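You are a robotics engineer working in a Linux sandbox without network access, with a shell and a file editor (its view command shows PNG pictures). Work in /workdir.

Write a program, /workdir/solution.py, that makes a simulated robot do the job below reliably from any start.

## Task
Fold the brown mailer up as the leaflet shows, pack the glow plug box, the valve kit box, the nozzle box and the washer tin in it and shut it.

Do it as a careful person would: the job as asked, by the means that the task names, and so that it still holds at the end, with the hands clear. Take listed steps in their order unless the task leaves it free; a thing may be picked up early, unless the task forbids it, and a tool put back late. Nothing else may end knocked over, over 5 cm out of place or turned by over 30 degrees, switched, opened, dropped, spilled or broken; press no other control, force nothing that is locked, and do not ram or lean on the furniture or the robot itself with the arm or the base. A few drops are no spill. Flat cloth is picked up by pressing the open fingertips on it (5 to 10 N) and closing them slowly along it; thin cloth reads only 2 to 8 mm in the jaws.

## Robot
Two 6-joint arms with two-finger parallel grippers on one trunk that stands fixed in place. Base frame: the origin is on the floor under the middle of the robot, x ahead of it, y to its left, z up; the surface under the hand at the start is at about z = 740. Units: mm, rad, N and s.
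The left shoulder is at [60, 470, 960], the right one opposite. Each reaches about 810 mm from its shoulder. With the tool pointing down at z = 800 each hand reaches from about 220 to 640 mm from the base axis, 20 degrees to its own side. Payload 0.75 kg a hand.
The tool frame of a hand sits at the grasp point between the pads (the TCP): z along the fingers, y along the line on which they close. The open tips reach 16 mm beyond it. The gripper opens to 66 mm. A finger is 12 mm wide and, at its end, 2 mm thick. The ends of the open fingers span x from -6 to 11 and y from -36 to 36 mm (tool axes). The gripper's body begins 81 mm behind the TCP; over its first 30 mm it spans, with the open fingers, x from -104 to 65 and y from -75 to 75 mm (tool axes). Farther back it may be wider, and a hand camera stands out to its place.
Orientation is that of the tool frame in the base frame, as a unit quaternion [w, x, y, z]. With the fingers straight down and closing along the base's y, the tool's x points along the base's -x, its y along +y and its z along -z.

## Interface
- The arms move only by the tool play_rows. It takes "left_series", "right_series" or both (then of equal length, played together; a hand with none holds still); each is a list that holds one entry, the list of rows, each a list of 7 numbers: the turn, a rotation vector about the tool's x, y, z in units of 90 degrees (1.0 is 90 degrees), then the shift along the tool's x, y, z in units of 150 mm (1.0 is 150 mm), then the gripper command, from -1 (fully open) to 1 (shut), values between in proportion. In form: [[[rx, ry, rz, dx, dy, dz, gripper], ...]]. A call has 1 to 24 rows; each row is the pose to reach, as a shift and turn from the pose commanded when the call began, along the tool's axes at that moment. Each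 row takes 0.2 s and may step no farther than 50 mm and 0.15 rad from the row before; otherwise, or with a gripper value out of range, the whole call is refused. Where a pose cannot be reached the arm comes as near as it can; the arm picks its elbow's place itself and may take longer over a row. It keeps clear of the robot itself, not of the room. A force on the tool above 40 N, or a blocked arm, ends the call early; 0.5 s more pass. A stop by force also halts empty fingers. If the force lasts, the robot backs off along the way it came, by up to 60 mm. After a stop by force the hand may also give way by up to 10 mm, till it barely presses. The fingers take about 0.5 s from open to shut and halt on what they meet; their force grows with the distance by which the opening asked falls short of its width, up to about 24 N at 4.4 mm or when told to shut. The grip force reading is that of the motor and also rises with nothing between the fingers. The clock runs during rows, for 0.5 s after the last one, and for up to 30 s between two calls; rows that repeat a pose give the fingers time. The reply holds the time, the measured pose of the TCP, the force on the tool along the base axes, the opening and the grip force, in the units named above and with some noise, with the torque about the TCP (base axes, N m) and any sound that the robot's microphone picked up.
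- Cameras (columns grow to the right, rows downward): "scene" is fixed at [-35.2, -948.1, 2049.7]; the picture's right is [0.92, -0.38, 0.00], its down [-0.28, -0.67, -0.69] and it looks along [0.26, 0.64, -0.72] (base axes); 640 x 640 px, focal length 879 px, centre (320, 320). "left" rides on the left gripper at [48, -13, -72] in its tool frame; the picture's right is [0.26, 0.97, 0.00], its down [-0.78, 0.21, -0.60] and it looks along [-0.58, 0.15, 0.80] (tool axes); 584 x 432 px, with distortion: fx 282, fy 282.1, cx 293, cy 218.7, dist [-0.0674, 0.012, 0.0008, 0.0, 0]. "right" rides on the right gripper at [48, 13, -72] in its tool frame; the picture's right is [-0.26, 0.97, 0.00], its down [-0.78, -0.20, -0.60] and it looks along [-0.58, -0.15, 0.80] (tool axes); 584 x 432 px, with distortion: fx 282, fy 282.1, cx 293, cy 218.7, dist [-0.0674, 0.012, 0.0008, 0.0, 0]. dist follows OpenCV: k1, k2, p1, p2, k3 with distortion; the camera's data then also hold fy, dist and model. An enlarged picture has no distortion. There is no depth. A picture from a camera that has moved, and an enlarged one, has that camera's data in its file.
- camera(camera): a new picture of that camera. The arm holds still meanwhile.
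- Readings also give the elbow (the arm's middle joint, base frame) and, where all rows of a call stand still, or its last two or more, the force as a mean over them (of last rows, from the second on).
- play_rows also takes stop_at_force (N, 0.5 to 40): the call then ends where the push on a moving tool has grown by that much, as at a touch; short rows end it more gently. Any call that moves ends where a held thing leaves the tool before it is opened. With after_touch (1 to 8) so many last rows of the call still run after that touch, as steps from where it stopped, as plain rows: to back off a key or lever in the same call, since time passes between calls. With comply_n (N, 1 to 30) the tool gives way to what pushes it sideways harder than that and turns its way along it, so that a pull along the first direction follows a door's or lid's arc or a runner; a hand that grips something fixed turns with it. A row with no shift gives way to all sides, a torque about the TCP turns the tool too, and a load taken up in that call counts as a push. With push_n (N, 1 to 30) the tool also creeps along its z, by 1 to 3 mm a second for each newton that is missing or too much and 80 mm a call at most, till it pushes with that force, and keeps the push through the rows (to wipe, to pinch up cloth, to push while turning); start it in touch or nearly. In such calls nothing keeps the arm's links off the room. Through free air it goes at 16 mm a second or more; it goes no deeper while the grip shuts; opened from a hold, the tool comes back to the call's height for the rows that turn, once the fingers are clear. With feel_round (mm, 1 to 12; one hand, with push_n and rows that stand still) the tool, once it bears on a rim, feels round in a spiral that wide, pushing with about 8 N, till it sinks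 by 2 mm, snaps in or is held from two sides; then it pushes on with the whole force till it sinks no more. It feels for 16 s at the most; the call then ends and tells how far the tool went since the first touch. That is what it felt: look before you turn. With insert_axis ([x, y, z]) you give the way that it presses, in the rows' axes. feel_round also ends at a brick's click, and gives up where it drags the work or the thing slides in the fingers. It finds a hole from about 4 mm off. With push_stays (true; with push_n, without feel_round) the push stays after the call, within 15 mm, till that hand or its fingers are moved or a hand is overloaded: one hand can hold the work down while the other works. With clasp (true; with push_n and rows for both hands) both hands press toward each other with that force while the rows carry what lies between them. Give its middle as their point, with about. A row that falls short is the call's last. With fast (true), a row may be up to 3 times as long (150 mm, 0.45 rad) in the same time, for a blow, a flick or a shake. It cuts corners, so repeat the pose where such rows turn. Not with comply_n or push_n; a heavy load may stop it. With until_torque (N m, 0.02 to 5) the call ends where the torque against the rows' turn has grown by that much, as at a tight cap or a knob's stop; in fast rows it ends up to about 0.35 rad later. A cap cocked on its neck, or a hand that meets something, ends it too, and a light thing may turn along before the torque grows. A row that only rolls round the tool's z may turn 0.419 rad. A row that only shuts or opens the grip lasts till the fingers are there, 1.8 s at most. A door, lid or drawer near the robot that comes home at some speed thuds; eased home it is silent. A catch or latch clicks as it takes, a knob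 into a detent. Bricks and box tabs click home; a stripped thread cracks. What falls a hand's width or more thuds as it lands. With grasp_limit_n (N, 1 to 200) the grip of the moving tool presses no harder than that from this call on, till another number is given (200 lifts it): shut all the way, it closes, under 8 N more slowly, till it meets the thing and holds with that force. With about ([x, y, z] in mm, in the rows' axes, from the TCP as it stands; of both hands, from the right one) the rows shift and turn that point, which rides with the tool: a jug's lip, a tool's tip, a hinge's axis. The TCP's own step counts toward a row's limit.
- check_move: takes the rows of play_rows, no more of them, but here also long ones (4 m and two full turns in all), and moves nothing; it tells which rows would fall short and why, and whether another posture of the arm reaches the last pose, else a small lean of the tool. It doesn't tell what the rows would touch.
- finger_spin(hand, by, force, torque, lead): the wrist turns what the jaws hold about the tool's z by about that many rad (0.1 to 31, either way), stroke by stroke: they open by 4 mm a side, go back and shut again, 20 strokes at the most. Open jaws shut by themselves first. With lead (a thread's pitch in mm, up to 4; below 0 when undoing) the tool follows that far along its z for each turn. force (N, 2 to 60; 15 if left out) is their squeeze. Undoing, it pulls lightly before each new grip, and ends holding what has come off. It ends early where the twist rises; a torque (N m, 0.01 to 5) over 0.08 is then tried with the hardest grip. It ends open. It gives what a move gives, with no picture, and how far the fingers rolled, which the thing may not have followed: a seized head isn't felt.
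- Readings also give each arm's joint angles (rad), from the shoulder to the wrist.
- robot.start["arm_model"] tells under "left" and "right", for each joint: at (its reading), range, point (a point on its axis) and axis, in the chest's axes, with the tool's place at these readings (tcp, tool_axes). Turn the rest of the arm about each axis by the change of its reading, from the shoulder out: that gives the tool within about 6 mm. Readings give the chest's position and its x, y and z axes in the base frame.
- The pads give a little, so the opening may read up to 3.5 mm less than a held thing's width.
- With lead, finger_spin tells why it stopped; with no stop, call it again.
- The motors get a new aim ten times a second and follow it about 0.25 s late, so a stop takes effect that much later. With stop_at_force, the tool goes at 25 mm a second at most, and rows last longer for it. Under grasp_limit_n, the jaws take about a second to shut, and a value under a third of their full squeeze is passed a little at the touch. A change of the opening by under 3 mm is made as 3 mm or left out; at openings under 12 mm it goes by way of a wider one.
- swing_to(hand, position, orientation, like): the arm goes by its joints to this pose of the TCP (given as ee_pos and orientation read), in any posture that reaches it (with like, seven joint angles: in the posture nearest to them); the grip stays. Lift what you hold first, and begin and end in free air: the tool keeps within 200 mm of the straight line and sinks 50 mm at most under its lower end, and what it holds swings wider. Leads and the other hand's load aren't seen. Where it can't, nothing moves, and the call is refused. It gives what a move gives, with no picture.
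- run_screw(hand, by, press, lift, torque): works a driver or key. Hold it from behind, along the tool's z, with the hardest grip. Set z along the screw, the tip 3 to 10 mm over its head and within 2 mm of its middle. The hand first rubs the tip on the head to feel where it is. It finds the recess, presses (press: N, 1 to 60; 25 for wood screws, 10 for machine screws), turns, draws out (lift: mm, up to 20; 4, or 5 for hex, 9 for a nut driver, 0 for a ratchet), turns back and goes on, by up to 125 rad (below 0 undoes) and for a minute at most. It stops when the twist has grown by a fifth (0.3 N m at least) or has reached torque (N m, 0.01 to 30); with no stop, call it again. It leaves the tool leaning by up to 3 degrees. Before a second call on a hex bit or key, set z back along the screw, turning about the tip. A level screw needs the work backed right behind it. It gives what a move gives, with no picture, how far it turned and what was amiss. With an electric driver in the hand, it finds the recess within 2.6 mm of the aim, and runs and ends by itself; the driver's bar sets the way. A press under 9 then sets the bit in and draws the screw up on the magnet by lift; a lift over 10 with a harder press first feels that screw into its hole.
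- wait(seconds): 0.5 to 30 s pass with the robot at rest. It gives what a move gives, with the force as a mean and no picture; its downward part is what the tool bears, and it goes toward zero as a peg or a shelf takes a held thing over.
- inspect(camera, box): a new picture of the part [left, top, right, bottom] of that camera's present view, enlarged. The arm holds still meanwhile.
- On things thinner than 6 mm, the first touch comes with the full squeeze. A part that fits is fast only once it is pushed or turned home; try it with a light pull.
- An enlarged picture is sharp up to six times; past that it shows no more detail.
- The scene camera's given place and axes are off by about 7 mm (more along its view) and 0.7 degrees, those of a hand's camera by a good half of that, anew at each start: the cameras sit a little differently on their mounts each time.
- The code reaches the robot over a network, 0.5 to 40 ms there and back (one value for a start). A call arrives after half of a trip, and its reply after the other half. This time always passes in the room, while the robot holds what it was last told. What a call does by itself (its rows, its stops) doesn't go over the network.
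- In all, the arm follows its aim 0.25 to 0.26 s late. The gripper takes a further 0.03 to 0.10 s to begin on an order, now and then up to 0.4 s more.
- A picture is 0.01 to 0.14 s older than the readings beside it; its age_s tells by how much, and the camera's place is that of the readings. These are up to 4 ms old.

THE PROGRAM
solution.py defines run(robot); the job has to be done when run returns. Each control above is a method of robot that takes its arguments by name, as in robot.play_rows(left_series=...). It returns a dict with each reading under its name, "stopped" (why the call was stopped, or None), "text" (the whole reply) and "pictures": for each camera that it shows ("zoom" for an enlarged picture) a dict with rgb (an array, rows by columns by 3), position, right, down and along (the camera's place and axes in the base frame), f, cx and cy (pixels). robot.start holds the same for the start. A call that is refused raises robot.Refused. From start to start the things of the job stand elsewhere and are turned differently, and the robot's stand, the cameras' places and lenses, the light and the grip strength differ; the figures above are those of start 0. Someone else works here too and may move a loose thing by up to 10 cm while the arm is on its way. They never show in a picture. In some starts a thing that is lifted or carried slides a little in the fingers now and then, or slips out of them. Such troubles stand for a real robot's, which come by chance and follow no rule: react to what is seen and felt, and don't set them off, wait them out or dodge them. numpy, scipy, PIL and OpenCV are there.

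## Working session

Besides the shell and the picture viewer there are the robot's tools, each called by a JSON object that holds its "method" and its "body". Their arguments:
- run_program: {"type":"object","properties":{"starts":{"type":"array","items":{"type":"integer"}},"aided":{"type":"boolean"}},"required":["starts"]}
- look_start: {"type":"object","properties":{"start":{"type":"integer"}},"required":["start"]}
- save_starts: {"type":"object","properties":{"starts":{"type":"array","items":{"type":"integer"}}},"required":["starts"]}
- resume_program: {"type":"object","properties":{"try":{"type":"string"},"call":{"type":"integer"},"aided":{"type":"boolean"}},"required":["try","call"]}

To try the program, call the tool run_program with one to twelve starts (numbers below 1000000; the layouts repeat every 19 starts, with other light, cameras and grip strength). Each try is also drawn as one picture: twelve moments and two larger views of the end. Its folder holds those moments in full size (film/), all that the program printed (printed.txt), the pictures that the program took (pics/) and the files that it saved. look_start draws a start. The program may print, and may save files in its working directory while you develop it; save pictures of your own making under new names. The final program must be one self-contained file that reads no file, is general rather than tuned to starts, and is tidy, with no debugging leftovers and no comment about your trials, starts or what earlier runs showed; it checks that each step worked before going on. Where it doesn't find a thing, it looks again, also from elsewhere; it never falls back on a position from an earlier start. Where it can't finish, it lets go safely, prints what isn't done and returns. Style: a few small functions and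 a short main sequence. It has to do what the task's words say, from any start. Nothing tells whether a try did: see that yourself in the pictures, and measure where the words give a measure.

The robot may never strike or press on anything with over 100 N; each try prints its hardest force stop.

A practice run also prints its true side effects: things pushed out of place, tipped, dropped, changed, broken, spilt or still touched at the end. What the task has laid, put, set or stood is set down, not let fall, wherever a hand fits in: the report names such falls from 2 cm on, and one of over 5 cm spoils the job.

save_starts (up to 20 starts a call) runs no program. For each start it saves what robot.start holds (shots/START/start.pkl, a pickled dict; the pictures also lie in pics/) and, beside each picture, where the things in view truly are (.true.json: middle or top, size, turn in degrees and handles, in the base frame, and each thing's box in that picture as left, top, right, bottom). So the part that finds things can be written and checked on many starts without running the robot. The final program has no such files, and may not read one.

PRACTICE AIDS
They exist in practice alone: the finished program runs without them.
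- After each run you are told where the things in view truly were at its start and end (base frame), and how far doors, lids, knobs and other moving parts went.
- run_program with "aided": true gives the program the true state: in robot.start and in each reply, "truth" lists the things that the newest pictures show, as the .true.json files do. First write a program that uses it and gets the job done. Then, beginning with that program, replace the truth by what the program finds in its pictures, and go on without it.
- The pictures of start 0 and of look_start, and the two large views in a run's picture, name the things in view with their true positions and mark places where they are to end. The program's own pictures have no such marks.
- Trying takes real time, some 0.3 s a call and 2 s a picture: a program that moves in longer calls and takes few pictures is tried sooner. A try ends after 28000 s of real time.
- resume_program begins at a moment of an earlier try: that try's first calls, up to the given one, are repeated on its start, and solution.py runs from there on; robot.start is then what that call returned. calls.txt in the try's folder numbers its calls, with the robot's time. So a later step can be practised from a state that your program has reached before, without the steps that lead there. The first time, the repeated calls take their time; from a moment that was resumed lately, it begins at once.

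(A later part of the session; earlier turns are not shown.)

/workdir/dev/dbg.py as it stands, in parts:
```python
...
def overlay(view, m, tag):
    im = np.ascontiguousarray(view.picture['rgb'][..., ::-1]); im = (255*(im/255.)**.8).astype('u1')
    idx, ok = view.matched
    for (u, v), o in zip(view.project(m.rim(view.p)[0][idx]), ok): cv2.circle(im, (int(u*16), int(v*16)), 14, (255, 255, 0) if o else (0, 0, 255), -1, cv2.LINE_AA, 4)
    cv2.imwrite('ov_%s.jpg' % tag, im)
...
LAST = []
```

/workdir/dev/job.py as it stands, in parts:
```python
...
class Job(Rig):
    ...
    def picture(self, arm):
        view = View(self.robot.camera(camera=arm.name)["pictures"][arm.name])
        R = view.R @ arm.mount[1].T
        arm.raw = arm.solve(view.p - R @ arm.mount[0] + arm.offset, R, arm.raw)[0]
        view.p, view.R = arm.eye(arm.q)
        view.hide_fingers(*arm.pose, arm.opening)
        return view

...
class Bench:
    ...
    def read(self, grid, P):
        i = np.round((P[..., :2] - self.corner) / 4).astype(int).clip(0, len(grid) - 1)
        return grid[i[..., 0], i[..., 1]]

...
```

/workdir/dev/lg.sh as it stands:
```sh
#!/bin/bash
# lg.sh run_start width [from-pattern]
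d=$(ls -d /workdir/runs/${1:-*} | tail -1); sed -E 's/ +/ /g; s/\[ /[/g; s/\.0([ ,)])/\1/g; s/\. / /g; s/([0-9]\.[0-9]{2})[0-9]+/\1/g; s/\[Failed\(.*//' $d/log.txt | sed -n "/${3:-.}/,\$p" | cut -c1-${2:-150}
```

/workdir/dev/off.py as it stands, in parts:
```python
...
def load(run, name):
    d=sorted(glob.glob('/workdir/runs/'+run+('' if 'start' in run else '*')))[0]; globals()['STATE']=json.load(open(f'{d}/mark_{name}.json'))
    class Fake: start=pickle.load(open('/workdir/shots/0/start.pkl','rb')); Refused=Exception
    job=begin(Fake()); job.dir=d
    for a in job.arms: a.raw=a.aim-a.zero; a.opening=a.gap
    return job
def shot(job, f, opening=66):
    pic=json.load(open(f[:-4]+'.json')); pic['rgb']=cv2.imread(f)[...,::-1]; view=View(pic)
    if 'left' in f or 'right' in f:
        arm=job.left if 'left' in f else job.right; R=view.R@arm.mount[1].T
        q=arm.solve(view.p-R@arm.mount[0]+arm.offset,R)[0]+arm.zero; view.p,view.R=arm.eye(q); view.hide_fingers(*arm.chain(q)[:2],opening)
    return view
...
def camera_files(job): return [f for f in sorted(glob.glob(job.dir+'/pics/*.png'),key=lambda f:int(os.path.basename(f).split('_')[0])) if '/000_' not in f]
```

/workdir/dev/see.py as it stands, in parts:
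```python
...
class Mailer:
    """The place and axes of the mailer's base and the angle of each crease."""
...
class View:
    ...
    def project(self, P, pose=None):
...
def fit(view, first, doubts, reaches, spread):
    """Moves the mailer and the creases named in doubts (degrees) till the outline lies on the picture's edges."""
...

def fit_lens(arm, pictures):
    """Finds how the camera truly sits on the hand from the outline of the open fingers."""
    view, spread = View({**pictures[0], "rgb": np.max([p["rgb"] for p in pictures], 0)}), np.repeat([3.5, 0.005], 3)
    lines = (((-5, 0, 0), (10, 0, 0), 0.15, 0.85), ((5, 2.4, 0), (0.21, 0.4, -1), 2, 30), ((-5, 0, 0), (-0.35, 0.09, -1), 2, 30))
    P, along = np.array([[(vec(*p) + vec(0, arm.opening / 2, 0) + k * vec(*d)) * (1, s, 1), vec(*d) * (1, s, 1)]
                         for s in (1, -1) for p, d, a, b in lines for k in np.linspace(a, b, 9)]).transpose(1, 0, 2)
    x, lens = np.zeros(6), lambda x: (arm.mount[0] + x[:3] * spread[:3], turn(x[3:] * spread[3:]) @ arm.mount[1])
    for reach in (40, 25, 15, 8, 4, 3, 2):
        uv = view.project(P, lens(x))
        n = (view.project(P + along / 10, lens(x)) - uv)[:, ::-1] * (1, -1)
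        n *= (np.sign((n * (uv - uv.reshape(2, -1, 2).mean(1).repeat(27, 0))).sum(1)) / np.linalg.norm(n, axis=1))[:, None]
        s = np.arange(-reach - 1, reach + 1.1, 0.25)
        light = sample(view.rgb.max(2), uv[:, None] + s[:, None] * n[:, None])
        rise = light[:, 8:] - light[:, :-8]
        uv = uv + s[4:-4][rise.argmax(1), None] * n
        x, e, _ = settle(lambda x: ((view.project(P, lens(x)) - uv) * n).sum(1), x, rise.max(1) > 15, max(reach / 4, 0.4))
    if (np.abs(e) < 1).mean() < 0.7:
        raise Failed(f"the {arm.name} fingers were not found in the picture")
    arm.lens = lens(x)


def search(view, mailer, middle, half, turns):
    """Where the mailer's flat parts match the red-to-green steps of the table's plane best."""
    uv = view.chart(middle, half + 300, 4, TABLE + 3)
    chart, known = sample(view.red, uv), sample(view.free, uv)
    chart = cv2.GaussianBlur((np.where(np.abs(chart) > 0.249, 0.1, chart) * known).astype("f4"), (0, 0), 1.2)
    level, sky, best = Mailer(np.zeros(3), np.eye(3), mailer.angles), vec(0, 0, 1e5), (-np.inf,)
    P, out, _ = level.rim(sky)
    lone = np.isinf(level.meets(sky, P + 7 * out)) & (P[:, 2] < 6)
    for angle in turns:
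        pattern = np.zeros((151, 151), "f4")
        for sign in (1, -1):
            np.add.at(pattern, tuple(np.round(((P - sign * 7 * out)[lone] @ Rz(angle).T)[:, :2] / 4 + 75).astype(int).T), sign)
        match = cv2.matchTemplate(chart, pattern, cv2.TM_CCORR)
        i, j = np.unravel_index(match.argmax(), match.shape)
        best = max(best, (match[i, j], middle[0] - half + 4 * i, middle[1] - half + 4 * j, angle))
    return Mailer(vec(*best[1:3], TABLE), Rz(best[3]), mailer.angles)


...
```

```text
truly, at the end (base frame, mm): brown mailer middle [434.0, 413.0, 767.0], turned 21.0 degrees; glow plug box middle [612.0, -115.0, 762.0], turned -76.0 degrees; brown mailer inside top [432.0, 416.0, 770.0], turned 21.0 degrees; valve kit box middle [543.0, -98.0, 761.0], turned -76.0 degrees; nozzle box middle [428.0, -113.0, 762.0], turned -82.0 degrees; washer tin middle [492.0, -181.0, 761.0], turned -79.0 degrees; brown mailer left lid wing middle [281.0, 519.0, 826.0], turned to 0.0 degrees (shut 90.0, open 0.0); brown mailer left back ear middle [300.0, 443.0, 793.0], turned to 0.0 degrees (shut 90.0, open 0.0); brown mailer lid middle [378.0, 554.0, 830.0], turned to -0.1 degrees (shut 90.0, open 0.0); brown mailer tuck flap middle [351.0, 621.0, 860.0], turned to 0.0 degrees (shut 90.0, open 0.0); brown mailer back wall middle [405.0, 485.0, 798.0], turned to 1.0 degrees (shut 90.0, open 0.0); brown mailer left outer wall middle [319.0, 370.0, 763.0], turned to 1.3 degrees (shut 90.0, open 0.0); brown mailer left wall top middle [289.0, 358.0, 762.0], turned to 0.3 degrees (shut 90.0, open 0.0); brown mailer left inner wall middle [259.0, 347.0, 761.0], turned to 0.4 degrees (shut 90.0, open 0.0); orange t-shirt middle [311.0, 590.0, 778.0], its own corners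 (two of the hem, then the upper outer ends) [[197.0, 563.0, 749.0], [346.0, 616.0, 745.0], [244.0, 456.0, 756.0], [218.0, 651.0, 749.0]], the middle of its top edge [454.0, 553.0, 746.0], 15% lying open; brown mailer right lid wing middle [474.0, 591.0, 835.0], turned to 1.2 degrees (shut 90.0, open 0.0)
truly, parts that move: brown mailer front wall turns from 90 (shut) to 0 (open) degrees: 0 at the start, 0 to 21.5 on the way, 20.3 at the end; brown mailer left front ear turns from 90 (shut) to 0 (open) degrees: -0 at the start, -0 to 2.7 on the way, 1.5 at the end; brown mailer left outer wall turns from 90 (shut) to 0 (open) degrees: -0 at the start, -0.1 to 2.9 on the way, 1.3 at the end; brown mailer left wall top turns from 90 (shut) to 0 (open) degrees: 0 at the start, 0 to 0.4 on the way, 0.3 at the end; brown mailer left inner wall turns from 90 (shut) to 0 (open) degrees: 0 at the start, 0 to 0.4 on the way, 0.4 at the end; brown mailer right front ear turns from 90 (shut) to 0 (open) degrees: -0 at the start, -0.2 to -0 on the way, -0.2 at the end; brown mailer back wall turns from 90 (shut) to 0 (open) degrees: -0 at the start, -1.9 to 1 on the way, 1 at the end; brown mailer left back ear turns from 90 (shut) to 0 (open) degrees: 0 at the start, 0 to 0.1 on the way, 0 at the end
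Not done: lift the front wall, fold up the front wall, fold up the back wall, fold the left side, fold the left wing, fold the right side, fold the right wing, find the things, pack the things, shut the lid. The reason: the mailer could not be made out.

start 27: the program ran to its end; ended at 656 s after 251 calls; force stops 0; side effects: none; picture: runs/087_start27/film.png
truly, at the start (base frame, mm): brown mailer middle [360.0, 241.0, 741.0], turned -67.0 degrees; glow plug box middle [539.0, -111.0, 762.0], turned -75.0 degrees; brown mailer inside top [364.0, 242.0, 743.0], turned -67.0 degrees; valve kit box middle [471.0, -94.0, 761.0], turned -75.0 degrees; nozzle box middle [355.0, -110.0, 762.0], turned -81.0 degrees; washer tin middle [420.0, -178.0, 761.0], turned -78.0 degrees; brown mailer right outer wall middle [408.0, 128.0, 741.0], turned to -0.0 degrees (shut 90.0, open 0.0); brown mailer right wall top middle [421.0, 98.0, 741.0], turned to 0.0 degrees (shut 90.0, open 0.0); brown mailer right front ear middle [329.0, 104.0, 741.0], turned to -0.0 degrees (shut 90.0, open 0.0); brown mailer right back ear middle [480.0, 168.0, 741.0], turned to 0.0 degrees (shut 90.0, open 0.0); brown mailer front wall middle [284.0, 208.0, 741.0], turned to 0.0 degrees (shut 90.0, open 0.0); brown mailer right inner wall middle [433.0, 69.0, 741.0], turned to 0.0 degrees (shut 90.0, open 0.0); brown mailer back wall middle [437.0, 273.0, 741.0], turned to -0.0 degrees (shut 90.0, open 0.0); spares board middle [449.0, -129.0, 746.0], turned -78.0 degrees; brown mailer right lid wing middle [552.0, 210.0, 741.0], turned to 0.0 degrees (shut 90.0, open 0.0); brown mailer lid middle [512.0, 305.0, 741.0], turned to -0.0 degrees (shut 90.0, open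 0.0)
truly, at the end (base frame, mm): brown mailer middle [295.0, 193.0, 742.0], turned -80.0 degrees; glow plug box middle [539.0, -111.0, 762.0], turned -75.0 degrees; brown mailer inside top [299.0, 194.0, 743.0], turned -80.0 degrees; valve kit box middle [471.0, -94.0, 761.0], turned -75.0 degrees; nozzle box middle [355.0, -110.0, 762.0], turned -81.0 degrees; washer tin middle [420.0, -178.0, 761.0], turned -78.0 degrees; brown mailer left lid wing middle [343.0, 307.0, 852.0], turned to 0.6 degrees (shut 90.0, open 0.0); brown mailer tuck flap middle [370.0, 207.0, 928.0], turned to -0.0 degrees (shut 90.0, open 0.0); brown mailer left inner wall middle [263.0, 374.0, 756.0], turned to 27.9 degrees (shut 90.0, open 0.0); brown mailer left back ear middle [332.0, 315.0, 769.0], turned to 0.0 degrees (shut 90.0, open 0.0); brown mailer lid middle [361.0, 205.0, 851.0], turned to 0.6 degrees (shut 90.0, open 0.0); brown mailer left wall top middle [268.0, 346.0, 742.0], turned to 1.2 degrees (shut 90.0, open 0.0); orange t-shirt middle [312.0, 617.0, 783.0], its own corners (two of the hem, then the upper outer ends) [[195.0, 598.0, 749.0], [348.0, 639.0, 745.0], [233.0, 487.0, 756.0], [222.0, 684.0, 749.0]], the middle of its top edge [450.0, 567.0, 746.0], 14% lying open; brown mailer left front ear middle [217.0, 295.0, 769.0], turned to -0.8 degrees (shut 90.0, open 0.0); brown mailer left outer wall middle [273.0, 314.0, 742.0], turned to 0.1 degrees (shut 90.0, open 0.0); blue cloth middle [428.0, -324.0, 758.0], its own corners [[541.0, -274.0, 751.0], [511.0, -359.0, 741.0], [330.0, -324.0, 741.0], [420.0, -234.0, 748.0]], 26% lying open
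truly, parts that move: brown mailer right outer wall turns from 90 (shut) to 0 (open) degrees: -0 at the start, -0.5 to 1.8 on the way, -0.2 at the end; brown mailer right wall top turns from 90 (shut) to 0 (open) degrees: 0 at the start, -0.2 to 0.1 on the way, -0.1 at the end; brown mailer right front ear turns from 90 (shut) to 0 (open) degrees: -0 at the start, -6.7 to -0 on the way, -0.8 at the end; brown mailer right back ear turns from 90 (shut) to 0 (open) degrees: 0 at the start, -9.9 to 1.4 on the way, -1.1 at the end; brown mailer front wall turns from 90 (shut) to 0 (open) degrees: 0 at the start, 0 to 139.6 on the way, 81 at the end; brown mailer right inner wall turns from 90 (shut) to 0 (open) degrees: 0 at the start, 0 to 0.3 on the way, 0.3 at the end; brown mailer back wall turns from 90 (shut) to 0 (open) degrees: -0 at the start, -0.1 to 140.9 on the way, 82.6 at the end; brown mailer right lid wing turns from 90 (shut) to 0 (open) degrees: 0 at the start, 0 to 1.2 on the way, 1.1 at the end
Not done: fold the left side, fold the left wing, fold the right side, fold the right wing, find the things, pack the things, shut the lid. The reason: there is no place where the hands can do it.

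start 28: the program crashed; ended at 5 s after 12 calls; force stops 0; side effects: none; picture: runs/087_start28/film.png
truly, at the start (base frame, mm): brown mailer middle [388.0, 231.0, 741.0], turned -92.0 degrees; glow plug box middle [576.0, -106.0, 762.0], turned -83.0 degrees; brown mailer inside top [392.0, 231.0, 743.0], turned -92.0 degrees; valve kit box middle [510.0, -81.0, 761.0], turned -83.0 degrees; nozzle box middle [394.0, -82.0, 762.0], turned -89.0 degrees; washer tin middle [449.0, -158.0, 761.0], turned -86.0 degrees; brown mailer front wall middle [306.0, 235.0, 741.0], turned to 0.0 degrees (shut 90.0, open 0.0); brown mailer back wall middle [471.0, 228.0, 741.0], turned to -0.0 degrees (shut 90.0, open 0.0); brown mailer right front ear middle [302.0, 121.0, 741.0], turned to -0.0 degrees (shut 90.0, open 0.0); brown mailer right outer wall middle [383.0, 109.0, 741.0], turned to -0.0 degrees (shut 90.0, open 0.0); brown mailer left front ear middle [312.0, 348.0, 741.0], turned to -0.0 degrees (shut 90.0, open 0.0); brown mailer left outer wall middle [393.0, 354.0, 741.0], turned to -0.0 degrees (shut 90.0, open 0.0); brown mailer right wall top middle [382.0, 77.0, 741.0], turned to 0.0 degrees (shut 90.0, open 0.0); brown mailer right back ear middle [465.0, 114.0, 741.0], turned to 0.0 degrees (shut 90.0, open 0.0); brown mailer left wall top middle [395.0, 386.0, 741.0], turned to 0.0 degrees (shut 90.0, open 0.0); brown mailer left back ear middle [475.0, 342.0, 741.0], turned to 0.0 degrees (shut 90.0, open 0.0)
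truly, at the end (base frame, mm): brown mailer middle [388.0, 231.0, 741.0], turned -92.0 degrees; brown mailer inside top [392.0, 231.0, 743.0], turned -92.0 degrees; valve kit box middle [510.0, -81.0, 761.0], turned -83.0 degrees; nozzle box middle [394.0, -82.0, 762.0], turned -89.0 degrees; washer tin middle [449.0, -158.0, 761.0], turned -86.0 degrees; orange t-shirt middle [308.0, 609.0, 783.0], its own corners (two of the hem, then the upper outer ends) [[192.0, 585.0, 749.0], [343.0, 633.0, 745.0], [235.0, 476.0, 756.0], [216.0, 673.0, 749.0]], the middle of its top edge [448.0, 565.0, 746.0], 14% lying open; brown mailer left front ear middle [312.0, 348.0, 741.0], turned to -0.0 degrees (shut 90.0, open 0.0); brown mailer left inner wall middle [396.0, 418.0, 741.0], turned to 0.0 degrees (shut 90.0, open 0.0); brown mailer left wall top middle [395.0, 386.0, 741.0], turned to 0.0 degrees (shut 90.0, open 0.0); brown mailer left outer wall middle [393.0, 354.0, 741.0], turned to -0.0 degrees (shut 90.0, open 0.0); laundry tray middle [317.0, 603.0, 762.0], turned -78.0 degrees; blue cloth middle [464.0, -326.0, 758.0], its own corners [[575.0, -271.0, 751.0], [549.0, -357.0, 741.0], [367.0, -330.0, 741.0], [452.0, -236.0, 748.0]], 26% lying open; brown mailer left back ear middle [475.0, 342.0, 741.0], turned to 0.0 degrees (shut 90.0, open 0.0); brown mailer front wall middle [306.0, 235.0, 741.0], turned to 0.0 degrees (shut 90.0, open 0.0); brown mailer back wall middle [471.0, 228.0, 741.0], turned to -0.0 degrees (shut 90.0, open 0.0); brown mailer left lid wing middle [558.0, 328.0, 741.0], turned to 0.0 degrees (shut 90.0, open 0.0)
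truly, parts that move: brown mailer front wall turns from 90 (shut) to 0 (open) degrees: 0 at the start, 0 to 0 on the way, 0 at the end; brown mailer back wall turns from 90 (shut) to 0 (open) degrees: -0 at the start, -0 to -0 on the way, -0 at the end; brown mailer right front ear turns from 90 (shut) to 0 (open) degrees: -0 at the start, -0 to -0 on the way, -0 at the end; brown mailer right outer wall turns from 90 (shut) to 0 (open) degrees: -0 at the start, -0 to -0 on the way, -0 at the end; brown mailer left front ear turns from 90 (shut) to 0 (open) degrees: -0 at the start, -0 to -0 on the way, -0 at the end; brown mailer left outer wall turns from 90 (shut) to 0 (open) degrees: -0 at the start, -0 to -0 on the way, -0 at the end; brown mailer right wall top turns from 90 (shut) to 0 (open) degrees: 0 at the start, 0 to 0 on the way, 0 at the end; brown mailer right back ear turns from 90 (shut) to 0 (open) degrees: 0 at the start, 0 to 0 on the way, 0 at the end
Not done: find the mailer, lift the front wall, fold up the front wall, fold up the back wall, fold the left side, fold the left wing, fold the right side, fold the right wing, find the things, pack the things, shut the lid. The reason: the flat mailer was not found.
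Traceback (most recent call last):
  File "solution.py", line 1726, in run
    cam(job, 'scene'); zoom(job, job.mailer.p, 500)
                                 ^^^^^^^^^^^^
AttributeError: 'NoneType' object has no attribute 'p'

start 29: the program ran to its end; ended at 536 s after 224 calls; force stops 1, the hardest at 51 N; side effects: none; picture: runs/087_start29/film.png
truly, at the start (base frame, mm): brown mailer middle [378.0, 193.0, 741.0], turned -81.0 degrees; glow plug box middle [518.0, -132.0, 762.0], turned -80.0 degrees; brown mailer inside top [382.0, 193.0, 743.0], turned -81.0 degrees; valve kit box middle [451.0, -111.0, 761.0], turned -80.0 degrees; nozzle box middle [335.0, -118.0, 762.0], turned -86.0 degrees; washer tin middle [395.0, -190.0, 761.0], turned -83.0 degrees; brown mailer front wall middle [296.0, 180.0, 741.0], turned to 0.0 degrees (shut 90.0, open 0.0); brown mailer right front ear middle [315.0, 68.0, 741.0], turned to -0.0 degrees (shut 90.0, open 0.0); brown mailer right outer wall middle [397.0, 72.0, 741.0], turned to -0.0 degrees (shut 90.0, open 0.0); brown mailer right wall top middle [401.0, 40.0, 741.0], turned to 0.0 degrees (shut 90.0, open 0.0); spares board middle [427.0, -144.0, 746.0], turned -83.0 degrees; brown mailer right inner wall middle [406.0, 8.0, 741.0], turned to 0.0 degrees (shut 90.0, open 0.0); brown mailer back wall middle [460.0, 205.0, 741.0], turned to -0.0 degrees (shut 90.0, open 0.0); brown mailer right back ear middle [476.0, 93.0, 741.0], turned to 0.0 degrees (shut 90.0, open 0.0); brown mailer left front ear middle [280.0, 293.0, 741.0], turned to -0.0 degrees (shut 90.0, open 0.0); brown mailer left outer wall middle [360.0, 314.0, 741.0], turned to -0.0 degrees (shut 90.0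, open 0.0)
truly, at the end (base frame, mm): brown mailer middle [258.0, 162.0, 741.0], turned -80.0 degrees; glow plug box middle [518.0, -132.0, 762.0], turned -80.0 degrees; brown mailer inside top [262.0, 163.0, 743.0], turned -80.0 degrees; valve kit box middle [451.0, -111.0, 761.0], turned -80.0 degrees; nozzle box middle [335.0, -118.0, 762.0], turned -86.0 degrees; washer tin middle [395.0, -190.0, 761.0], turned -83.0 degrees; brown mailer left lid wing middle [360.0, 285.0, 830.0], turned to 0.1 degrees (shut 90.0, open 0.0); blue cloth middle [362.0, -375.0, 758.0], its own corners [[481.0, -342.0, 751.0], [439.0, -421.0, 741.0], [265.0, -360.0, 741.0], [367.0, -284.0, 748.0]], 26% lying open; orange t-shirt middle [384.0, 573.0, 783.0], its own corners (two of the hem, then the upper outer ends) [[265.0, 572.0, 749.0], [423.0, 590.0, 745.0], [287.0, 456.0, 756.0], [305.0, 653.0, 749.0]], the middle of its top edge [514.0, 504.0, 746.0], 14% lying open; brown mailer left inner wall middle [227.0, 343.0, 756.0], turned to 26.8 degrees (shut 90.0, open 0.0); brown mailer left back ear middle [300.0, 282.0, 770.0], turned to 29.1 degrees (shut 90.0, open 0.0); brown mailer tuck flap middle [424.0, 191.0, 891.0], turned to 0.0 degrees (shut 90.0, open 0.0); laundry tray middle [391.0, 566.0, 762.0], turned -89.0 degrees; brown mailer left wall top middle [232.0, 315.0, 742.0], turned to 0.7 degrees (shut 90.0, open 0.0); brown mailer lid middle [378.0, 183.0, 829.0], turned to 1.0 degrees (shut 90.0, open 0.0); brown mailer left outer wall middle [237.0, 283.0, 742.0], turned to 0.8 degrees (shut 90.0, open 0.0)
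truly, parts that move: brown mailer front wall turns from 90 (shut) to 0 (open) degrees: 0 at the start, 0 to 139.6 on the way, 79.8 at the end; brown mailer right front ear turns from 90 (shut) to 0 (open) degrees: -0 at the start, -6.7 to -0 on the way, -0.8 at the end; brown mailer right outer wall turns from 90 (shut) to 0 (open) degrees: -0 at the start, -1.1 to 1.7 on the way, 0 at the end; brown mailer right wall top turns from 90 (shut) to 0 (open) degrees: 0 at the start, -0.3 to 0.3 on the way, -0 at the end; brown mailer right inner wall turns from 90 (shut) to 0 (open) degrees: 0 at the start, 0 to 0.6 on the way, 0 at the end; brown mailer back wall turns from 90 (shut) to 0 (open) degrees: -0 at the start, -0.1 to 106.3 on the way, 52.1 at the end; brown mailer right back ear turns from 90 (shut) to 0 (open) degrees: 0 at the start, 0 to 1.4 on the way, 0.1 at the end; brown mailer left front ear turns from 90 (shut) to 0 (open) degrees: -0 at the start, -6.7 to 1.7 on the way, 1.5 at the end
Not done: fold up the back wall, fold the left side, fold the left wing, fold the right side, fold the right wing, find the things, pack the things, shut the lid. The reason: there is no place where the hands can do it.

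start 30: the program ran to its end; ended at 58 s after 52 calls; force stops 0; side effects: none; picture: runs/087_start30/film.png
truly, at the start (base frame, mm): brown mailer middle [353.0, 149.0, 741.0], turned -78.0 degrees; glow plug box middle [563.0, -163.0, 762.0], turned -78.0 degrees; brown mailer inside top [357.0, 150.0, 743.0], turned -78.0 degrees; valve kit box middle [495.0, -143.0, 761.0], turned -78.0 degrees; nozzle box middle [379.0, -152.0, 762.0], turned -84.0 degrees; washer tin middle [441.0, -224.0, 761.0], turned -81.0 degrees; brown mailer right inner wall middle [392.0, -34.0, 741.0], turned to 0.0 degrees (shut 90.0, open 0.0); spares board middle [472.0, -177.0, 746.0], turned -81.0 degrees; brown mailer front wall middle [272.0, 132.0, 741.0], turned to 0.0 degrees (shut 90.0, open 0.0); brown mailer right front ear middle [297.0, 21.0, 741.0], turned to -0.0 degrees (shut 90.0, open 0.0); brown mailer right wall top middle [385.0, -3.0, 741.0], turned to 0.0 degrees (shut 90.0, open 0.0); brown mailer right outer wall middle [378.0, 29.0, 741.0], turned to -0.0 degrees (shut 90.0, open 0.0); brown mailer left front ear middle [250.0, 243.0, 741.0], turned to -0.0 degrees (shut 90.0, open 0.0); brown mailer back wall middle [434.0, 166.0, 741.0], turned to -0.0 degrees (shut 90.0, open 0.0); brown mailer right back ear middle [456.0, 55.0, 741.0], turned to 0.0 degrees (shut 90.0, open 0.0); brown mailer left outer wall middle [328.0, 269.0, 741.0], turned to -0.0 degrees (shut 90.0, open 0.0)
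truly, at the end (base frame, mm): brown mailer middle [353.0, 149.0, 741.0], turned -78.0 degrees; glow plug box middle [563.0, -163.0, 762.0], turned -78.0 degrees; brown mailer inside top [357.0, 150.0, 743.0], turned -78.0 degrees; valve kit box middle [495.0, -143.0, 761.0], turned -78.0 degrees; nozzle box middle [379.0, -152.0, 762.0], turned -84.0 degrees; washer tin middle [441.0, -224.0, 761.0], turned -81.0 degrees; orange t-shirt middle [338.0, 540.0, 783.0], its own corners (two of the hem, then the upper outer ends) [[220.0, 524.0, 749.0], [374.0, 561.0, 745.0], [255.0, 412.0, 756.0], [250.0, 609.0, 749.0]], the middle of its top edge [474.0, 486.0, 746.0], 14% lying open; laundry tray middle [346.0, 533.0, 762.0], turned -82.0 degrees; blue cloth middle [428.0, -404.0, 758.0], its own corners [[543.0, -357.0, 751.0], [510.0, -441.0, 741.0], [330.0, -401.0, 741.0], [422.0, -313.0, 748.0]], 26% lying open; brown mailer left inner wall middle [314.0, 331.0, 741.0], turned to 0.0 degrees (shut 90.0, open 0.0); brown mailer left wall top middle [321.0, 300.0, 741.0], turned to 0.0 degrees (shut 90.0, open 0.0); brown mailer left outer wall middle [328.0, 269.0, 741.0], turned to -0.0 degrees (shut 90.0, open 0.0); brown mailer left back ear middle [409.0, 277.0, 741.0], turned to 0.0 degrees (shut 90.0, open 0.0); brown mailer left front ear middle [250.0, 243.0, 741.0], turned to -0.0 degrees (shut 90.0, open 0.0); brown mailer left lid wing middle [493.0, 284.0, 741.0], turned to 0.0 degrees (shut 90.0, open 0.0); brown mailer back wall middle [434.0, 166.0, 741.0], turned to -0.0 degrees (shut 90.0, open 0.0)
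truly, parts that move: brown mailer right inner wall turns from 90 (shut) to 0 (open) degrees: 0 at the start, 0 to 0 on the way, 0 at the end; brown mailer front wall turns from 90 (shut) to 0 (open) degrees: 0 at the start, 0 to 0 on the way, 0 at the end; brown mailer right front ear turns from 90 (shut) to 0 (open) degrees: -0 at the start, -0 to -0 on the way, -0 at the end; brown mailer right wall top turns from 90 (shut) to 0 (open) degrees: 0 at the start, 0 to 0 on the way, 0 at the end; brown mailer right outer wall turns from 90 (shut) to 0 (open) degrees: -0 at the start, -0 to -0 on the way, -0 at the end; brown mailer left front ear turns from 90 (shut) to 0 (open) degrees: -0 at the start, -0 to -0 on the way, -0 at the end; brown mailer back wall turns from 90 (shut) to 0 (open) degrees: -0 at the start, -0 to -0 on the way, -0 at the end; brown mailer right back ear turns from 90 (shut) to 0 (open) degrees: 0 at the start, 0 to 0 on the way, 0 at the end
Not done: find the mailer, lift the front wall, fold up the front wall, fold up the back wall, fold the left side, fold the left wing, fold the right side, fold the right wing, find the things, pack the things, shut the lid. The reason: the right hand's camera could not make out the flat mailer.

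start 32: the program ran to its end; ended at 682 s after 245 calls; force stops 0; side effects: none; picture: runs/087_start32/film.png
truly, at the start (base frame, mm): brown mailer middle [302.0, 328.0, 741.0], turned -80.0 degrees; glow plug box middle [524.0, -11.0, 762.0], turned -74.0 degrees; brown mailer inside top [306.0, 329.0, 743.0], turned -80.0 degrees; valve kit box middle [454.0, 4.0, 761.0], turned -74.0 degrees; nozzle box middle [340.0, -16.0, 762.0], turned -80.0 degrees; washer tin middle [407.0, -82.0, 761.0], turned -77.0 degrees; spares board middle [434.0, -32.0, 746.0], turned -77.0 degrees; blue cloth middle [408.0, -232.0, 758.0], its own corners [[521.0, -182.0, 751.0], [491.0, -266.0, 741.0], [310.0, -231.0, 741.0], [400.0, -141.0, 748.0]], 26% lying open; brown mailer right inner wall middle [335.0, 144.0, 741.0], turned to 0.0 degrees (shut 90.0, open 0.0); brown mailer right wall top middle [329.0, 176.0, 741.0], turned to 0.0 degrees (shut 90.0, open 0.0); brown mailer right outer wall middle [323.0, 207.0, 741.0], turned to -0.0 degrees (shut 90.0, open 0.0); brown mailer right back ear middle [402.0, 230.0, 741.0], turned to 0.0 degrees (shut 90.0, open 0.0); brown mailer right front ear middle [241.0, 202.0, 741.0], turned to -0.0 degrees (shut 90.0, open 0.0); brown mailer back wall middle [384.0, 343.0, 741.0], turned to -0.0 degrees (shut 90.0, open 0.0); brown mailer front wall middle [221.0, 314.0, 741.0], turned to -0.0 degrees (shut 90.0, open 0.0); brown mailer right lid wing middle [483.0, 255.0, 741.0], turned to 0.0 degrees (shut 90.0, open 0.0)
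truly, at the end (base frame, mm): brown mailer middle [359.0, 281.0, 742.0], turned -105.0 degrees; glow plug box middle [524.0, -11.0, 762.0], turned -74.0 degrees; brown mailer inside top [363.0, 280.0, 743.0], turned -105.0 degrees; valve kit box middle [454.0, 4.0, 761.0], turned -74.0 degrees; nozzle box middle [340.0, -16.0, 762.0], turned -80.0 degrees; washer tin middle [407.0, -82.0, 761.0], turned -77.0 degrees; brown mailer left lid wing middle [455.0, 362.0, 851.0], turned to 0.1 degrees (shut 90.0, open 0.0); brown mailer tuck flap middle [440.0, 259.0, 927.0], turned to -0.0 degrees (shut 90.0, open 0.0); brown mailer left front ear middle [331.0, 406.0, 769.0], turned to -0.9 degrees (shut 90.0, open 0.0); brown mailer lid middle [428.0, 262.0, 851.0], turned to 0.7 degrees (shut 90.0, open 0.0); brown mailer left inner wall middle [406.0, 457.0, 757.0], turned to 30.5 degrees (shut 90.0, open 0.0); brown mailer front wall middle [301.0, 296.0, 770.0], turned to 79.0 degrees (shut 90.0, open 0.0); brown mailer left wall top middle [399.0, 431.0, 742.0], turned to 1.2 degrees (shut 90.0, open 0.0); brown mailer left outer wall middle [391.0, 399.0, 742.0], turned to 0.1 degrees (shut 90.0, open 0.0); brown mailer left back ear middle [444.0, 376.0, 769.0], turned to 2.0 degrees (shut 90.0, open 0.0); brown mailer back wall middle [416.0, 266.0, 770.0], turned to 80.3 degrees (shut 90.0, open 0.0)
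truly, parts that move: brown mailer right inner wall turns from 90 (shut) to 0 (open) degrees: 0 at the start, 0 to 0.3 on the way, 0.1 at the end; brown mailer right wall top turns from 90 (shut) to 0 (open) degrees: 0 at the start, -0.2 to 0 on the way, -0.1 at the end; brown mailer right outer wall turns from 90 (shut) to 0 (open) degrees: -0 at the start, -0.3 to 1.2 on the way, 0 at the end; brown mailer right back ear turns from 90 (shut) to 0 (open) degrees: 0 at the start, -8.1 to 0.1 on the way, -1.1 at the end; brown mailer right front ear turns from 90 (shut) to 0 (open) degrees: -0 at the start, -7.7 to -0 on the way, -0.9 at the end; brown mailer back wall turns from 90 (shut) to 0 (open) degrees: -0 at the start, -0 to 140 on the way, 80.3 at the end; brown mailer front wall turns from 90 (shut) to 0 (open) degrees: -0 at the start, -0 to 140.1 on the way, 79 at the end; brown mailer right lid wing turns from 90 (shut) to 0 (open) degrees: 0 at the start, 0 to 0 on the way, 0 at the end
Not done: fold the left side, fold the left wing, fold the right side, fold the right wing, find the things, pack the things, shut the lid. The reason: the left hand has no way to get there.

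start 33: the program ran to its end; ended at 525 s after 240 calls; force stops 0; side effects: none; picture: runs/087_start33/film.png
truly, at the start (base frame, mm): brown mailer middle [388.0, 127.0, 741.0], turned -76.0 degrees; glow plug box middle [536.0, -216.0, 762.0], turned -86.0 degrees; brown mailer inside top [392.0, 128.0, 743.0], turned -76.0 degrees; valve kit box middle [471.0, -187.0, 761.0], turned -86.0 degrees; nozzle box middle [355.0, -182.0, 762.0], turned -92.0 degrees; washer tin middle [407.0, -261.0, 761.0], turned -89.0 degrees; spares board middle [444.0, -218.0, 746.0], turned -89.0 degrees; brown mailer front wall middle [308.0, 107.0, 741.0], turned to 0.0 degrees (shut 90.0, open 0.0); brown mailer right front ear middle [337.0, -3.0, 741.0], turned to -0.0 degrees (shut 90.0, open 0.0); brown mailer right inner wall middle [434.0, -53.0, 741.0], turned to 0.0 degrees (shut 90.0, open 0.0); brown mailer right outer wall middle [418.0, 9.0, 741.0], turned to -0.0 degrees (shut 90.0, open 0.0); blue cloth middle [403.0, -434.0, 758.0], its own corners [[519.0, -391.0, 751.0], [483.0, -473.0, 741.0], [305.0, -427.0, 741.0], [401.0, -343.0, 748.0]], 26% lying open; brown mailer left front ear middle [281.0, 217.0, 741.0], turned to -0.0 degrees (shut 90.0, open 0.0); brown mailer right wall top middle [426.0, -23.0, 741.0], turned to 0.0 degrees (shut 90.0, open 0.0); brown mailer left outer wall middle [358.0, 246.0, 741.0], turned to -0.0 degrees (shut 90.0, open 0.0); brown mailer back wall middle [469.0, 148.0, 741.0], turned to -0.0 degrees (shut 90.0, open 0.0)
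truly, at the end (base frame, mm): brown mailer middle [278.0, 85.0, 765.0], turned -81.0 degrees; glow plug box middle [536.0, -216.0, 762.0], turned -85.0 degrees; brown mailer inside top [283.0, 86.0, 764.0], turned -81.0 degrees; valve kit box middle [471.0, -188.0, 761.0], turned -85.0 degrees; nozzle box middle [355.0, -183.0, 762.0], turned -91.0 degrees; washer tin middle [407.0, -262.0, 761.0], turned -88.0 degrees; orange t-shirt middle [350.0, 513.0, 783.0], its own corners (two of the hem, then the upper outer ends) [[232.0, 502.0, 749.0], [387.0, 533.0, 745.0], [263.0, 389.0, 756.0], [265.0, 586.0, 749.0]], the middle of its top edge [485.0, 454.0, 746.0], 14% lying open; blue cloth middle [403.0, -434.0, 758.0], its own corners [[519.0, -391.0, 751.0], [483.0, -473.0, 741.0], [305.0, -427.0, 741.0], [401.0, -343.0, 748.0]], 26% lying open; laundry tray middle [358.0, 506.0, 762.0], turned -84.0 degrees; brown mailer left inner wall middle [249.0, 269.0, 766.0], turned to -0.0 degrees (shut 90.0, open 0.0); brown mailer left wall top middle [254.0, 238.0, 765.0], turned to -0.0 degrees (shut 90.0, open 0.0); brown mailer left front ear middle [214.0, 189.0, 815.0], turned to -0.1 degrees (shut 90.0, open 0.0); brown mailer left outer wall middle [259.0, 206.0, 765.0], turned to 0.7 degrees (shut 90.0, open 0.0); brown mailer left back ear middle [336.0, 205.0, 756.0], turned to 36.5 degrees (shut 90.0, open 0.0); spares board middle [444.0, -219.0, 746.0], turned -88.0 degrees; brown mailer left lid wing middle [420.0, 213.0, 742.0], turned to 0.3 degrees (shut 90.0, open 0.0)
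truly, parts that move: brown mailer front wall turns from 90 (shut) to 0 (open) degrees: 0 at the start, 0 to 139.5 on the way, 69.3 at the end; brown mailer right front ear turns from 90 (shut) to 0 (open) degrees: -0 at the start, -6.7 to -0 on the way, -0.8 at the end; brown mailer right inner wall turns from 90 (shut) to 0 (open) degrees: 0 at the start, -0.1 to 0.2 on the way, -0.1 at the end; brown mailer right outer wall turns from 90 (shut) to 0 (open) degrees: -0 at the start, -0 to 0.6 on the way, 0.6 at the end; brown mailer left front ear turns from 90 (shut) to 0 (open) degrees: -0 at the start, -6.7 to -0 on the way, -0.1 at the end; brown mailer right wall top turns from 90 (shut) to 0 (open) degrees: 0 at the start, -0.3 to 0 on the way, -0.3 at the end; brown mailer left outer wall turns from 90 (shut) to 0 (open) degrees: -0 at the start, -0 to 2.5 on the way, 0.7 at the end; brown mailer back wall turns from 90 (shut) to 0 (open) degrees: -0 at the start, -0 to 31 on the way, 25.1 at the end
Not done: fold up the back wall, fold the left side, fold the left wing, fold the right side, fold the right wing, find the things, pack the things, shut the lid. The reason: the left hand was stopped (out of reach).
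```

```bash
cd /workdir/dev; grep -h "== mark" ../runs/087_start22/log.txt | tr '\n' ' '; echo; for s in 23 26; do echo "== $s"; ./lg.sh 087_start$s 130 "mark s0" | grep -Ev "^(go|@)" | head -24; done; echo == 30; ./lg.sh 087_start30 100 | grep -E "^(cal|miss|FAIL|lens)" | head -9
```

```text
== mark s0 33 39.6 == mark s1 94 159.3 == mark s2 121 239.8 == mark s3 234 560.3 == mark s4 340 870.2 == mark s5 397 1002.3 == mark s6 504 1260.6 == mark s7 525 1311.2 == mark s8 534 1334.9 == mark s9 642 1587.6 
== 23
== mark s0 33 33.3
here [383 328.9 740 ] 24 -0.23 [0.3 0.3] []
choose 0.26 [50, 40, 90, 0]
look 0.98 62 [-1.1 2.2 -0 ] 0.2
lifter [-0.3 0.5 3.8]
lifter [-0.3 -2 1 ]
 #42 FW=20
 #43 z=747 tilt=5
 #44 BW=-2 x=376 z=829 tilt=30
 #45 BW=1 ROW=3 y=384 z=760 yaw=44 tilt=8
look 0 1 [-0.1 1.8 0.2] -0.0
look 0.45 64 [9.5 52.2 0.5] 23.5
gauge front 13 1.4 20.5
look 0 0 [0.2 -0.1 -0 ] -0.0
look 0.37 71 [11.3 51.9 0.2] 22.5
gauge front 10 1.9 20.1
look 0 1 [2.3 -0 0.1] -0.2
look 0.24 51 [21.8 58.4 0.4] 18.3
gauge front 13 2.6 20.1
look 0.03 9 [2.8 -0 0.8] 0.1
look 0.29 58 [20.5 43.6 -0.2] 20.8
gauge front 31 3.9 20.1
look 0.02 5 [1.4 -0 0.2] 0.0
look 0.41 84 [26 44.4 0.1] 19.1
== 26
== mark s0 33 37.6
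here [440.6 221.4 740 ] 37 -0.32 [0.2 0.2] []
choose 0.17 [50, -40, 90, 0]
look 0.95 94 [-0.5 -0.4 0.8] -0.0
lifter [-0.4 0.5 3.3]
lifter [-0.4 -2 0.4]
 #42 FW=19
 #43 z=745 tilt=4
 #44 BW=-2 x=438 z=829 tilt=27
 #45 BW=0 ROW=2 RWT=2 x=403 y=439 z=858 yaw=102 tilt=35
look 0 1 [-0.2 0.6 -1 ] -0.1
look 0.12 23 [-61.8 91.4 -0.3] -3.1
gauge front 51 6 18.7
 #47 RWT=-1 x=433 y=413 z=768 yaw=111 tilt=22
look 0 1 [0.3 -1 -0.8] 0.1
look 0.08 12 [-54.6 137.8 -0.2] -8.6
gauge front 49 5.9 18.8
look 0.01 2 [0 -0.5 -0.8] 0.0
look 0.11 14 [66.8 185.2 0.2] 50.8
gauge front 0 4.1 18.8
look 0 1 [1.3 -0.5 -0.8] -0.2
look 0.14 42 [102.7 120.1 -0.7] 60.3
gauge front 65 1.4 18.8
look 0 0 [0 0 -0.8] 0.0
== 30
cal 0.9 [336.7 162.1 740 ] 13.3 0.1 [8.7 -2.9 -12.3 36.9 -17 6.1]
cal 0.95 [331.1 159.5 740 ] 15.9 4.2 [3.4 -3 -8.4 64.3 2.8 -52.8]
cal 0.94 [330.1 160.1 740 ] 15.1 8 [9.3 -28 31.3 53.3 -11.1 -38.7]
cal 0.92 [344 158.5 740 ] 13.6 9.1 [-2.8 -23.7 25.7 52.8 -18.8 -27.9]
cal 0.91 [344.6 158.6 740 ] 14.2 11.7 [-3.3 -24.7 29 60.5 -17.6 -39.9]
cal 0.89 [380.9 144.7 740 ] 10.4 15.5 [-52.3 -21.2 22.2 56.5 -23.6 -24 ]
cal 0.91 [381.6 139.8 740 ] 10.3 14.5 [-58.6 -29.9 33.3 55.8 -22.9 -27.9]
lens [0 0 0.]
FAILED the right hand's camera could not make out the flat mailer
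```

```bash
cd /workdir/dev; sed -n 34,45p ../runs/087_start26/calls.txt | tr '\n' ';'; echo; for s in 20 21 22 25 27 29 32 33; do echo -n "$s: "; ./lg.sh 087_start$s 60 "mark s0" | sed '/mark s1/q' | grep -E "^(lifter| #|choose)" | sed 's/lifter //; s/choose [0-9.]*/|/' | tr '\n' ' ' | cut -c1-330; echo; done; ls ../runs/087_start26/film | head -20 | tr '\n' ' '
```

```text
34 42.0 s play_rows;35 42.0 s camera;36 42.8 s play_rows;37 45.1 s play_rows;38 48.0 s play_rows;39 49.3 s play_rows;40 50.3 s play_rows;41 51.6 s play_rows;42 55.6 s play_rows;43 57.3 s play_rows;44 59.0 s play_rows;45 63.2 s play_rows;
20: | [50, 40, 90, 0] [0.2 0.5 3.4] [0.2 -2 0.6]  #43 FW=19  #45 y=158 | [50, 40, 90, 0]  #55 FW=65  #56 FW=32 

21: | [50, -40, 90, 0] [-0.9 0.5 2.6] [-0.9 -1.4 1 ] | [50, -40, 90, 0] [-0.5 0.5 3 ] [-0.5 -1.7 0.4]  #57 FW=20 | [50, -40, 90, 0]  #68 FW=73  #69 FW=35 

22: | [0, 0, 0]  #38 x=415 y=200 | [0, 0, 0]  #48 x=418 y=197 | [50, 40, 90, 0] [-0.7 0.5 3.7] [-0.7 -2 0.9] | [50, 40, 90, 0] [-0.9 0.5 3.4] [-0.9 -2 0.3]  #73 FW=20  #74 tilt=2  #75 x=424 tilt=0 | [50, 40, 90, 0]  #84 FW=71  #85 FW=66  #87 FW=50 BW=4 x=481 y=222 z=784 tilt=15  #88 FW=34 x=477 z=742 tilt=0  #91 BW=0 

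25: | [50, -40, 90, 0] [-0.4 0.5 3.9] [-0.4 -2 1.2] | [50, -40, 90, 0] [0.2 0.5 3.3] [0.2 -2 0.5]  #56 FW=51  #57 FW=22 | [50, -40, 90, 0]  #67 FW=75  #68 FW=37 

27: | [50, 40, 90, 0] [-0.3 0.5 2.9] [-0.3 -1.7 0.8] | [50, 40, 90, 0] [-0.2 0.5 2.9] [-0.2 -1.6 0.9] | [50, 40, 90, 0] [-0.5 0.5 3.6] [-0.5 -2 0.6]  #68 FW=51  #69 FW=21 | [50, 40, 90, 0]  #79 FW=74  #80 FW=36 

29: | [0, 0, 0]  #40 x=389 y=176 | [50, 40, 90, 0] [-0.1 0.5 3.3] [-0.1 -2 0.7]  #52 FW=51  #53 FW=22  #54 x=392 | [50, -40, 90, 0]  #63 FW=68 x=396  #64 FW=33 

32: | [12, 0, 180]  #40 x=354 yaw=14 | [50, 40, 90, -8] [-0.1 0.5 3.5] [-0.1 -2 0.4]  #52 FW=51  #53 FW=21  #54 x=357 | [50, 40, 90, -8]  #62 FW=25  #63 FW=74  #64 FW=36 

33: | [50, -40, 90, 0]  #70 x=391 [-2.9 0.5 3.5] [-2.9 -2 0.2] [-2.9 -1.4 0.7]  #76 FW=7 | [50, -40, 90, 0]  #85 x=394  #89 FW=58  #90 FW=26 | [50, -40, 90, 0]  #100 FW=73  #101 FW=36 

00_0s.png 01_9s.png 02_20s.png 03_42s.png 04_56s.png 05_74s.png 06_90s.png 07_101s.png 08_118s.png 09_149s.png 10_171s.png 11_171s.png 
```

```bash
cd /workdir/dev; cat > v4.py <<'E'
exec(open('/workdir/dev/off.py').read())
job=load('087_start22','s0'); job.dir='/workdir/runs/087_start28'
view=shot(job,camera_files(job)[0]); rough=search(view,Mailer(None,None),(420,100),400,np.arange(-180,180,4.0))
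m,q=fit(view,rough,{},(8,5,3,2),(30,30,.1,.012,.012,.1)); print(rough.p,rough.bearing,m.p,m.bearing,q)
os.chdir('/tmp'); overlay(view,m,'a'); a=cv2.imread('ov_a.jpg')[100:532,100:532]
d='/workdir/runs/087_start30/'; fs=sorted(glob.glob(d+'ov_*.jpg'))
cv2.imwrite('/workdir/pics/m.png',np.hstack([a]+[cv2.imread(f) for f in fs[3:4]]))
E
python3 v4.py; ./lg.sh 087_start30 100 | grep -E "^(cal|miss|FAIL|lens)" | tail -10; for s in 20 21 22 23 25 26 27 29 32 33; do ./lg.sh 087_start$s 100 | grep -B1 "^lens" | grep -v "^--" | sed -E 's/cal [0-9.]+ \[[^]]*\] [-0-9.]+//' | tr '\n' ' '; echo; done
```

```text
[404. 216. 740.] -4.0 [401.  214.9 740. ] -2.7852856499346776 0.4024767801857585
FAILED the right hand's camera could not make out the flat mailer
cal 0.94 [336.7 163.1 740 ] 13.2 0.1 [8.4 -5.4 -12.7 34.9 -16.2 6.4]
cal 0.95 [331 158 740.] 16.9 3.3 [-1 7.3 -31.4 68.6 20.7 -69.8]
cal 0.95 [333.1 157 740 ] 15 6.6 [3.7 -32.7 35.2 51.7 -8 -42.4]
cal 0.91 [350.4 154.3 740 ] 13.1 10.6 [-13.8 -26.4 27.5 52.5 -15.8 -30.8]
cal 0.92 [353.3 154 740 ] 13.5 13.5 [-16.9 -26.1 28.7 58.8 -15.2 -40.6]
cal 0.89 [384.6 141.9 740 ] 10.2 16.8 [-59 -22.3 21.7 55.4 -20.4 -25.9]
cal 0.9 [375.8 142.8 740 ] 11.1 14.9 [-49 -29.1 30.6 55.1 -19.4 -30.2]
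lens [0 0 0.]
FAILED the right hand's camera could not make out the flat mailer
 2.8 [-0.1 -4.8 5.6 48.6 29.6 80.7] lens [-4.6 -0.4 3 ]  5.5 [9.9 2.7 -1.3 -18.5 -104.6 -34.8] lens [1.7 2.6 0.2] 
 1.6 [0.6 -5 0.6 -41.7 -29.4 45.2] lens [0.7 0.4 2.2]  3.5 [-0.6 -4.6 7.2 60 -5.6 -26.6] lens [3.7 0.8 -2.3] 
 3 [0.7 3.1 -2.2 -22.9 10.4 61.5] lens [2.6 1.4 -2.2]  3.9 [0.3 -6.9 3 48.4 -28.1 35 ] lens [4.5 -1 -0.8] 
 1.5 [-0.6 -14.5 21.1 18.2 -27.7 8.8] lens [2.8 -0.3 -2.7]  3 [2.5 1 -1.4 -3.8 -18.8 34.6] lens [3.1 0.2 -2.4] 
 3.6 [0.7 -5.7 5.3 62.7 38.3 -18.4] lens [-1.3 3.3 -1.1]  4.8 [3.2 -0.8 -0.2 -13.7 -41.5 -45.1] lens [-4.2 1.5 4.1] 
 3.1 [2.9 -4.2 9 -32.9 0.6 5.9] lens [4.7 0.8 -5 ]  2.9 [-1.6 -0.3 0.4 25 -8.5 52.3] lens [-7.8 1.2 0.3] 
 1.3 [0 4.3 2.5 -83.4 -13.5 5 ] lens [0 2.1 -1.3]  2.2 [1.8 3.2 -1.1 -35.4 -5.4 17.8] lens [0.6 -0.9 3.3] 
 3.4 [-5.2 15.8 -19.5 -39.7 -24.6 -26.5] lens [1.2 -1.2 -2.8]  3.4 [-1 4.2 -11.2 38.7 25 2 ] lens [-2.1 -3.6 2.2] 
 0.6 [0.1 5.3 1 3.3 -10.4 2.9] lens [-6.2 -1.4 0.1]  3.3 [-1 -1.3 1.2 48.5 -21.5 11.4] lens [0.2 0 6.7] 
 6.2 [-6.6 6.6 -4.8 -25.1 -70.8 -66.7] lens [-0.1 1.5 -0.7]  12.3 [24.6 -18.5 -0.6 2.1 5.5 -4.3] lens [0 0 0.]  4.3 [-2 8.9 -9.6 -26.6 -68 -66.4] lens [-0.1 1.5 -0.7]  9 [8.8 -25.1 10.8 -2.4 -12.8 21.3] lens [0 0 0.] 
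```

View /workdir/pics/m.png

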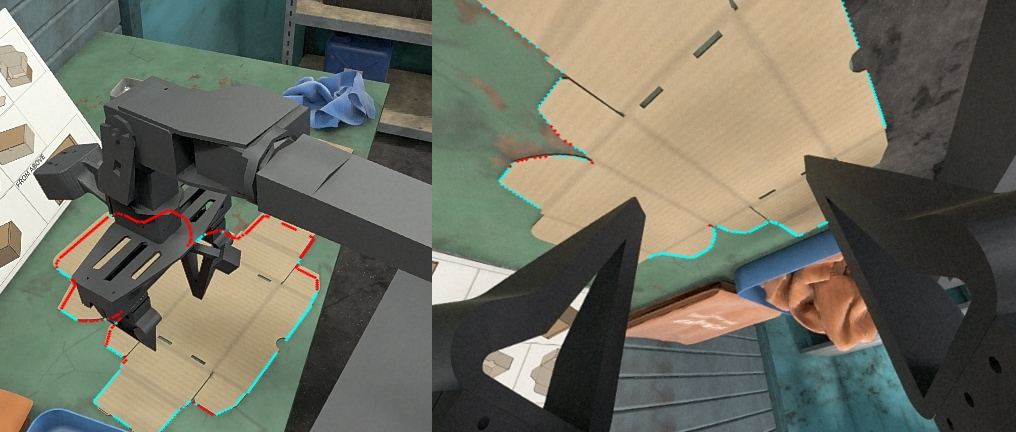

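```bash
cd /workdir/dev; cat > v5.py <<'E'
exec(open('/workdir/dev/off.py').read())
job=load('087_start22','s0'); ims=[]
src=open('see.py').read(); src=src[src.index('def fit_lens'):src.index('def search')].replace("    if (np.abs(e) < 1)","    LAST[:]=[view,view.project(P,lens(x)),view.project(P,lens(0*x)),e,x*spread]\n    if (np.abs(e) < 1)"); exec(src)
for d in sorted(glob.glob('/workdir/runs/08[67]*')):
  for arm in job.arms:
    job.dir=d; arm.opening=65.9; pics=[shot(job,f).picture for f in camera_files(job) if arm.name in f][:7] if 0 else [shot(job,f).picture for f in [f for f in camera_files(job) if arm.name in f][:7]]
    if not pics: continue
    with suppress(Failed): fit_lens(arm,pics)
    v,uv,uv0,e,x=LAST; g=(abs(e)<1).mean(); print(round(g,2),end=' ')
    if g<.75:
        print(d[-7:],arm.name,x[:3],x[3:]*1000); im=np.ascontiguousarray(v.picture['rgb'][...,::-1])
        for p in uv0: cv2.circle(im,(int(p[0]),int(p[1])),1,(0,255,255),-1)
        for p,k in zip(uv,e): cv2.circle(im,(int(p[0]),int(p[1])),1,(255,0,0) if abs(k)<1 else (0,0,255),-1)
        ims.append(im[120:,100:500])
if ims: cv2.imwrite('/workdir/pics/m.png',np.hstack(ims[:4]))
E
python3 v5.py
```

```text
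1.0 0.76 0.93 1.0 0.98 0.87 1.0 0.98 0.98 1.0 1.0 1.0 0.69 _start3 left [-0.5 -0.1 -0.5] [ 3.7  0.  -4.6]
1.0 1.0 0.59 _start4 right [-5.5 -0.8 -0.1] [ 1.2 -0.7 -0.6]
1.0 1.0 1.0 0.78 0.96 1.0 1.0 0.94 1.0 0.83 1.0 0.83 0.98 0.98 0.94 1.0 1.0 1.0 0.87 0.98 1.0 0.98 0.91 0.63 start33 left [ 2.7 -1.1 -1.3] [ 1.5  0.1 -1.2]
1.0 
```

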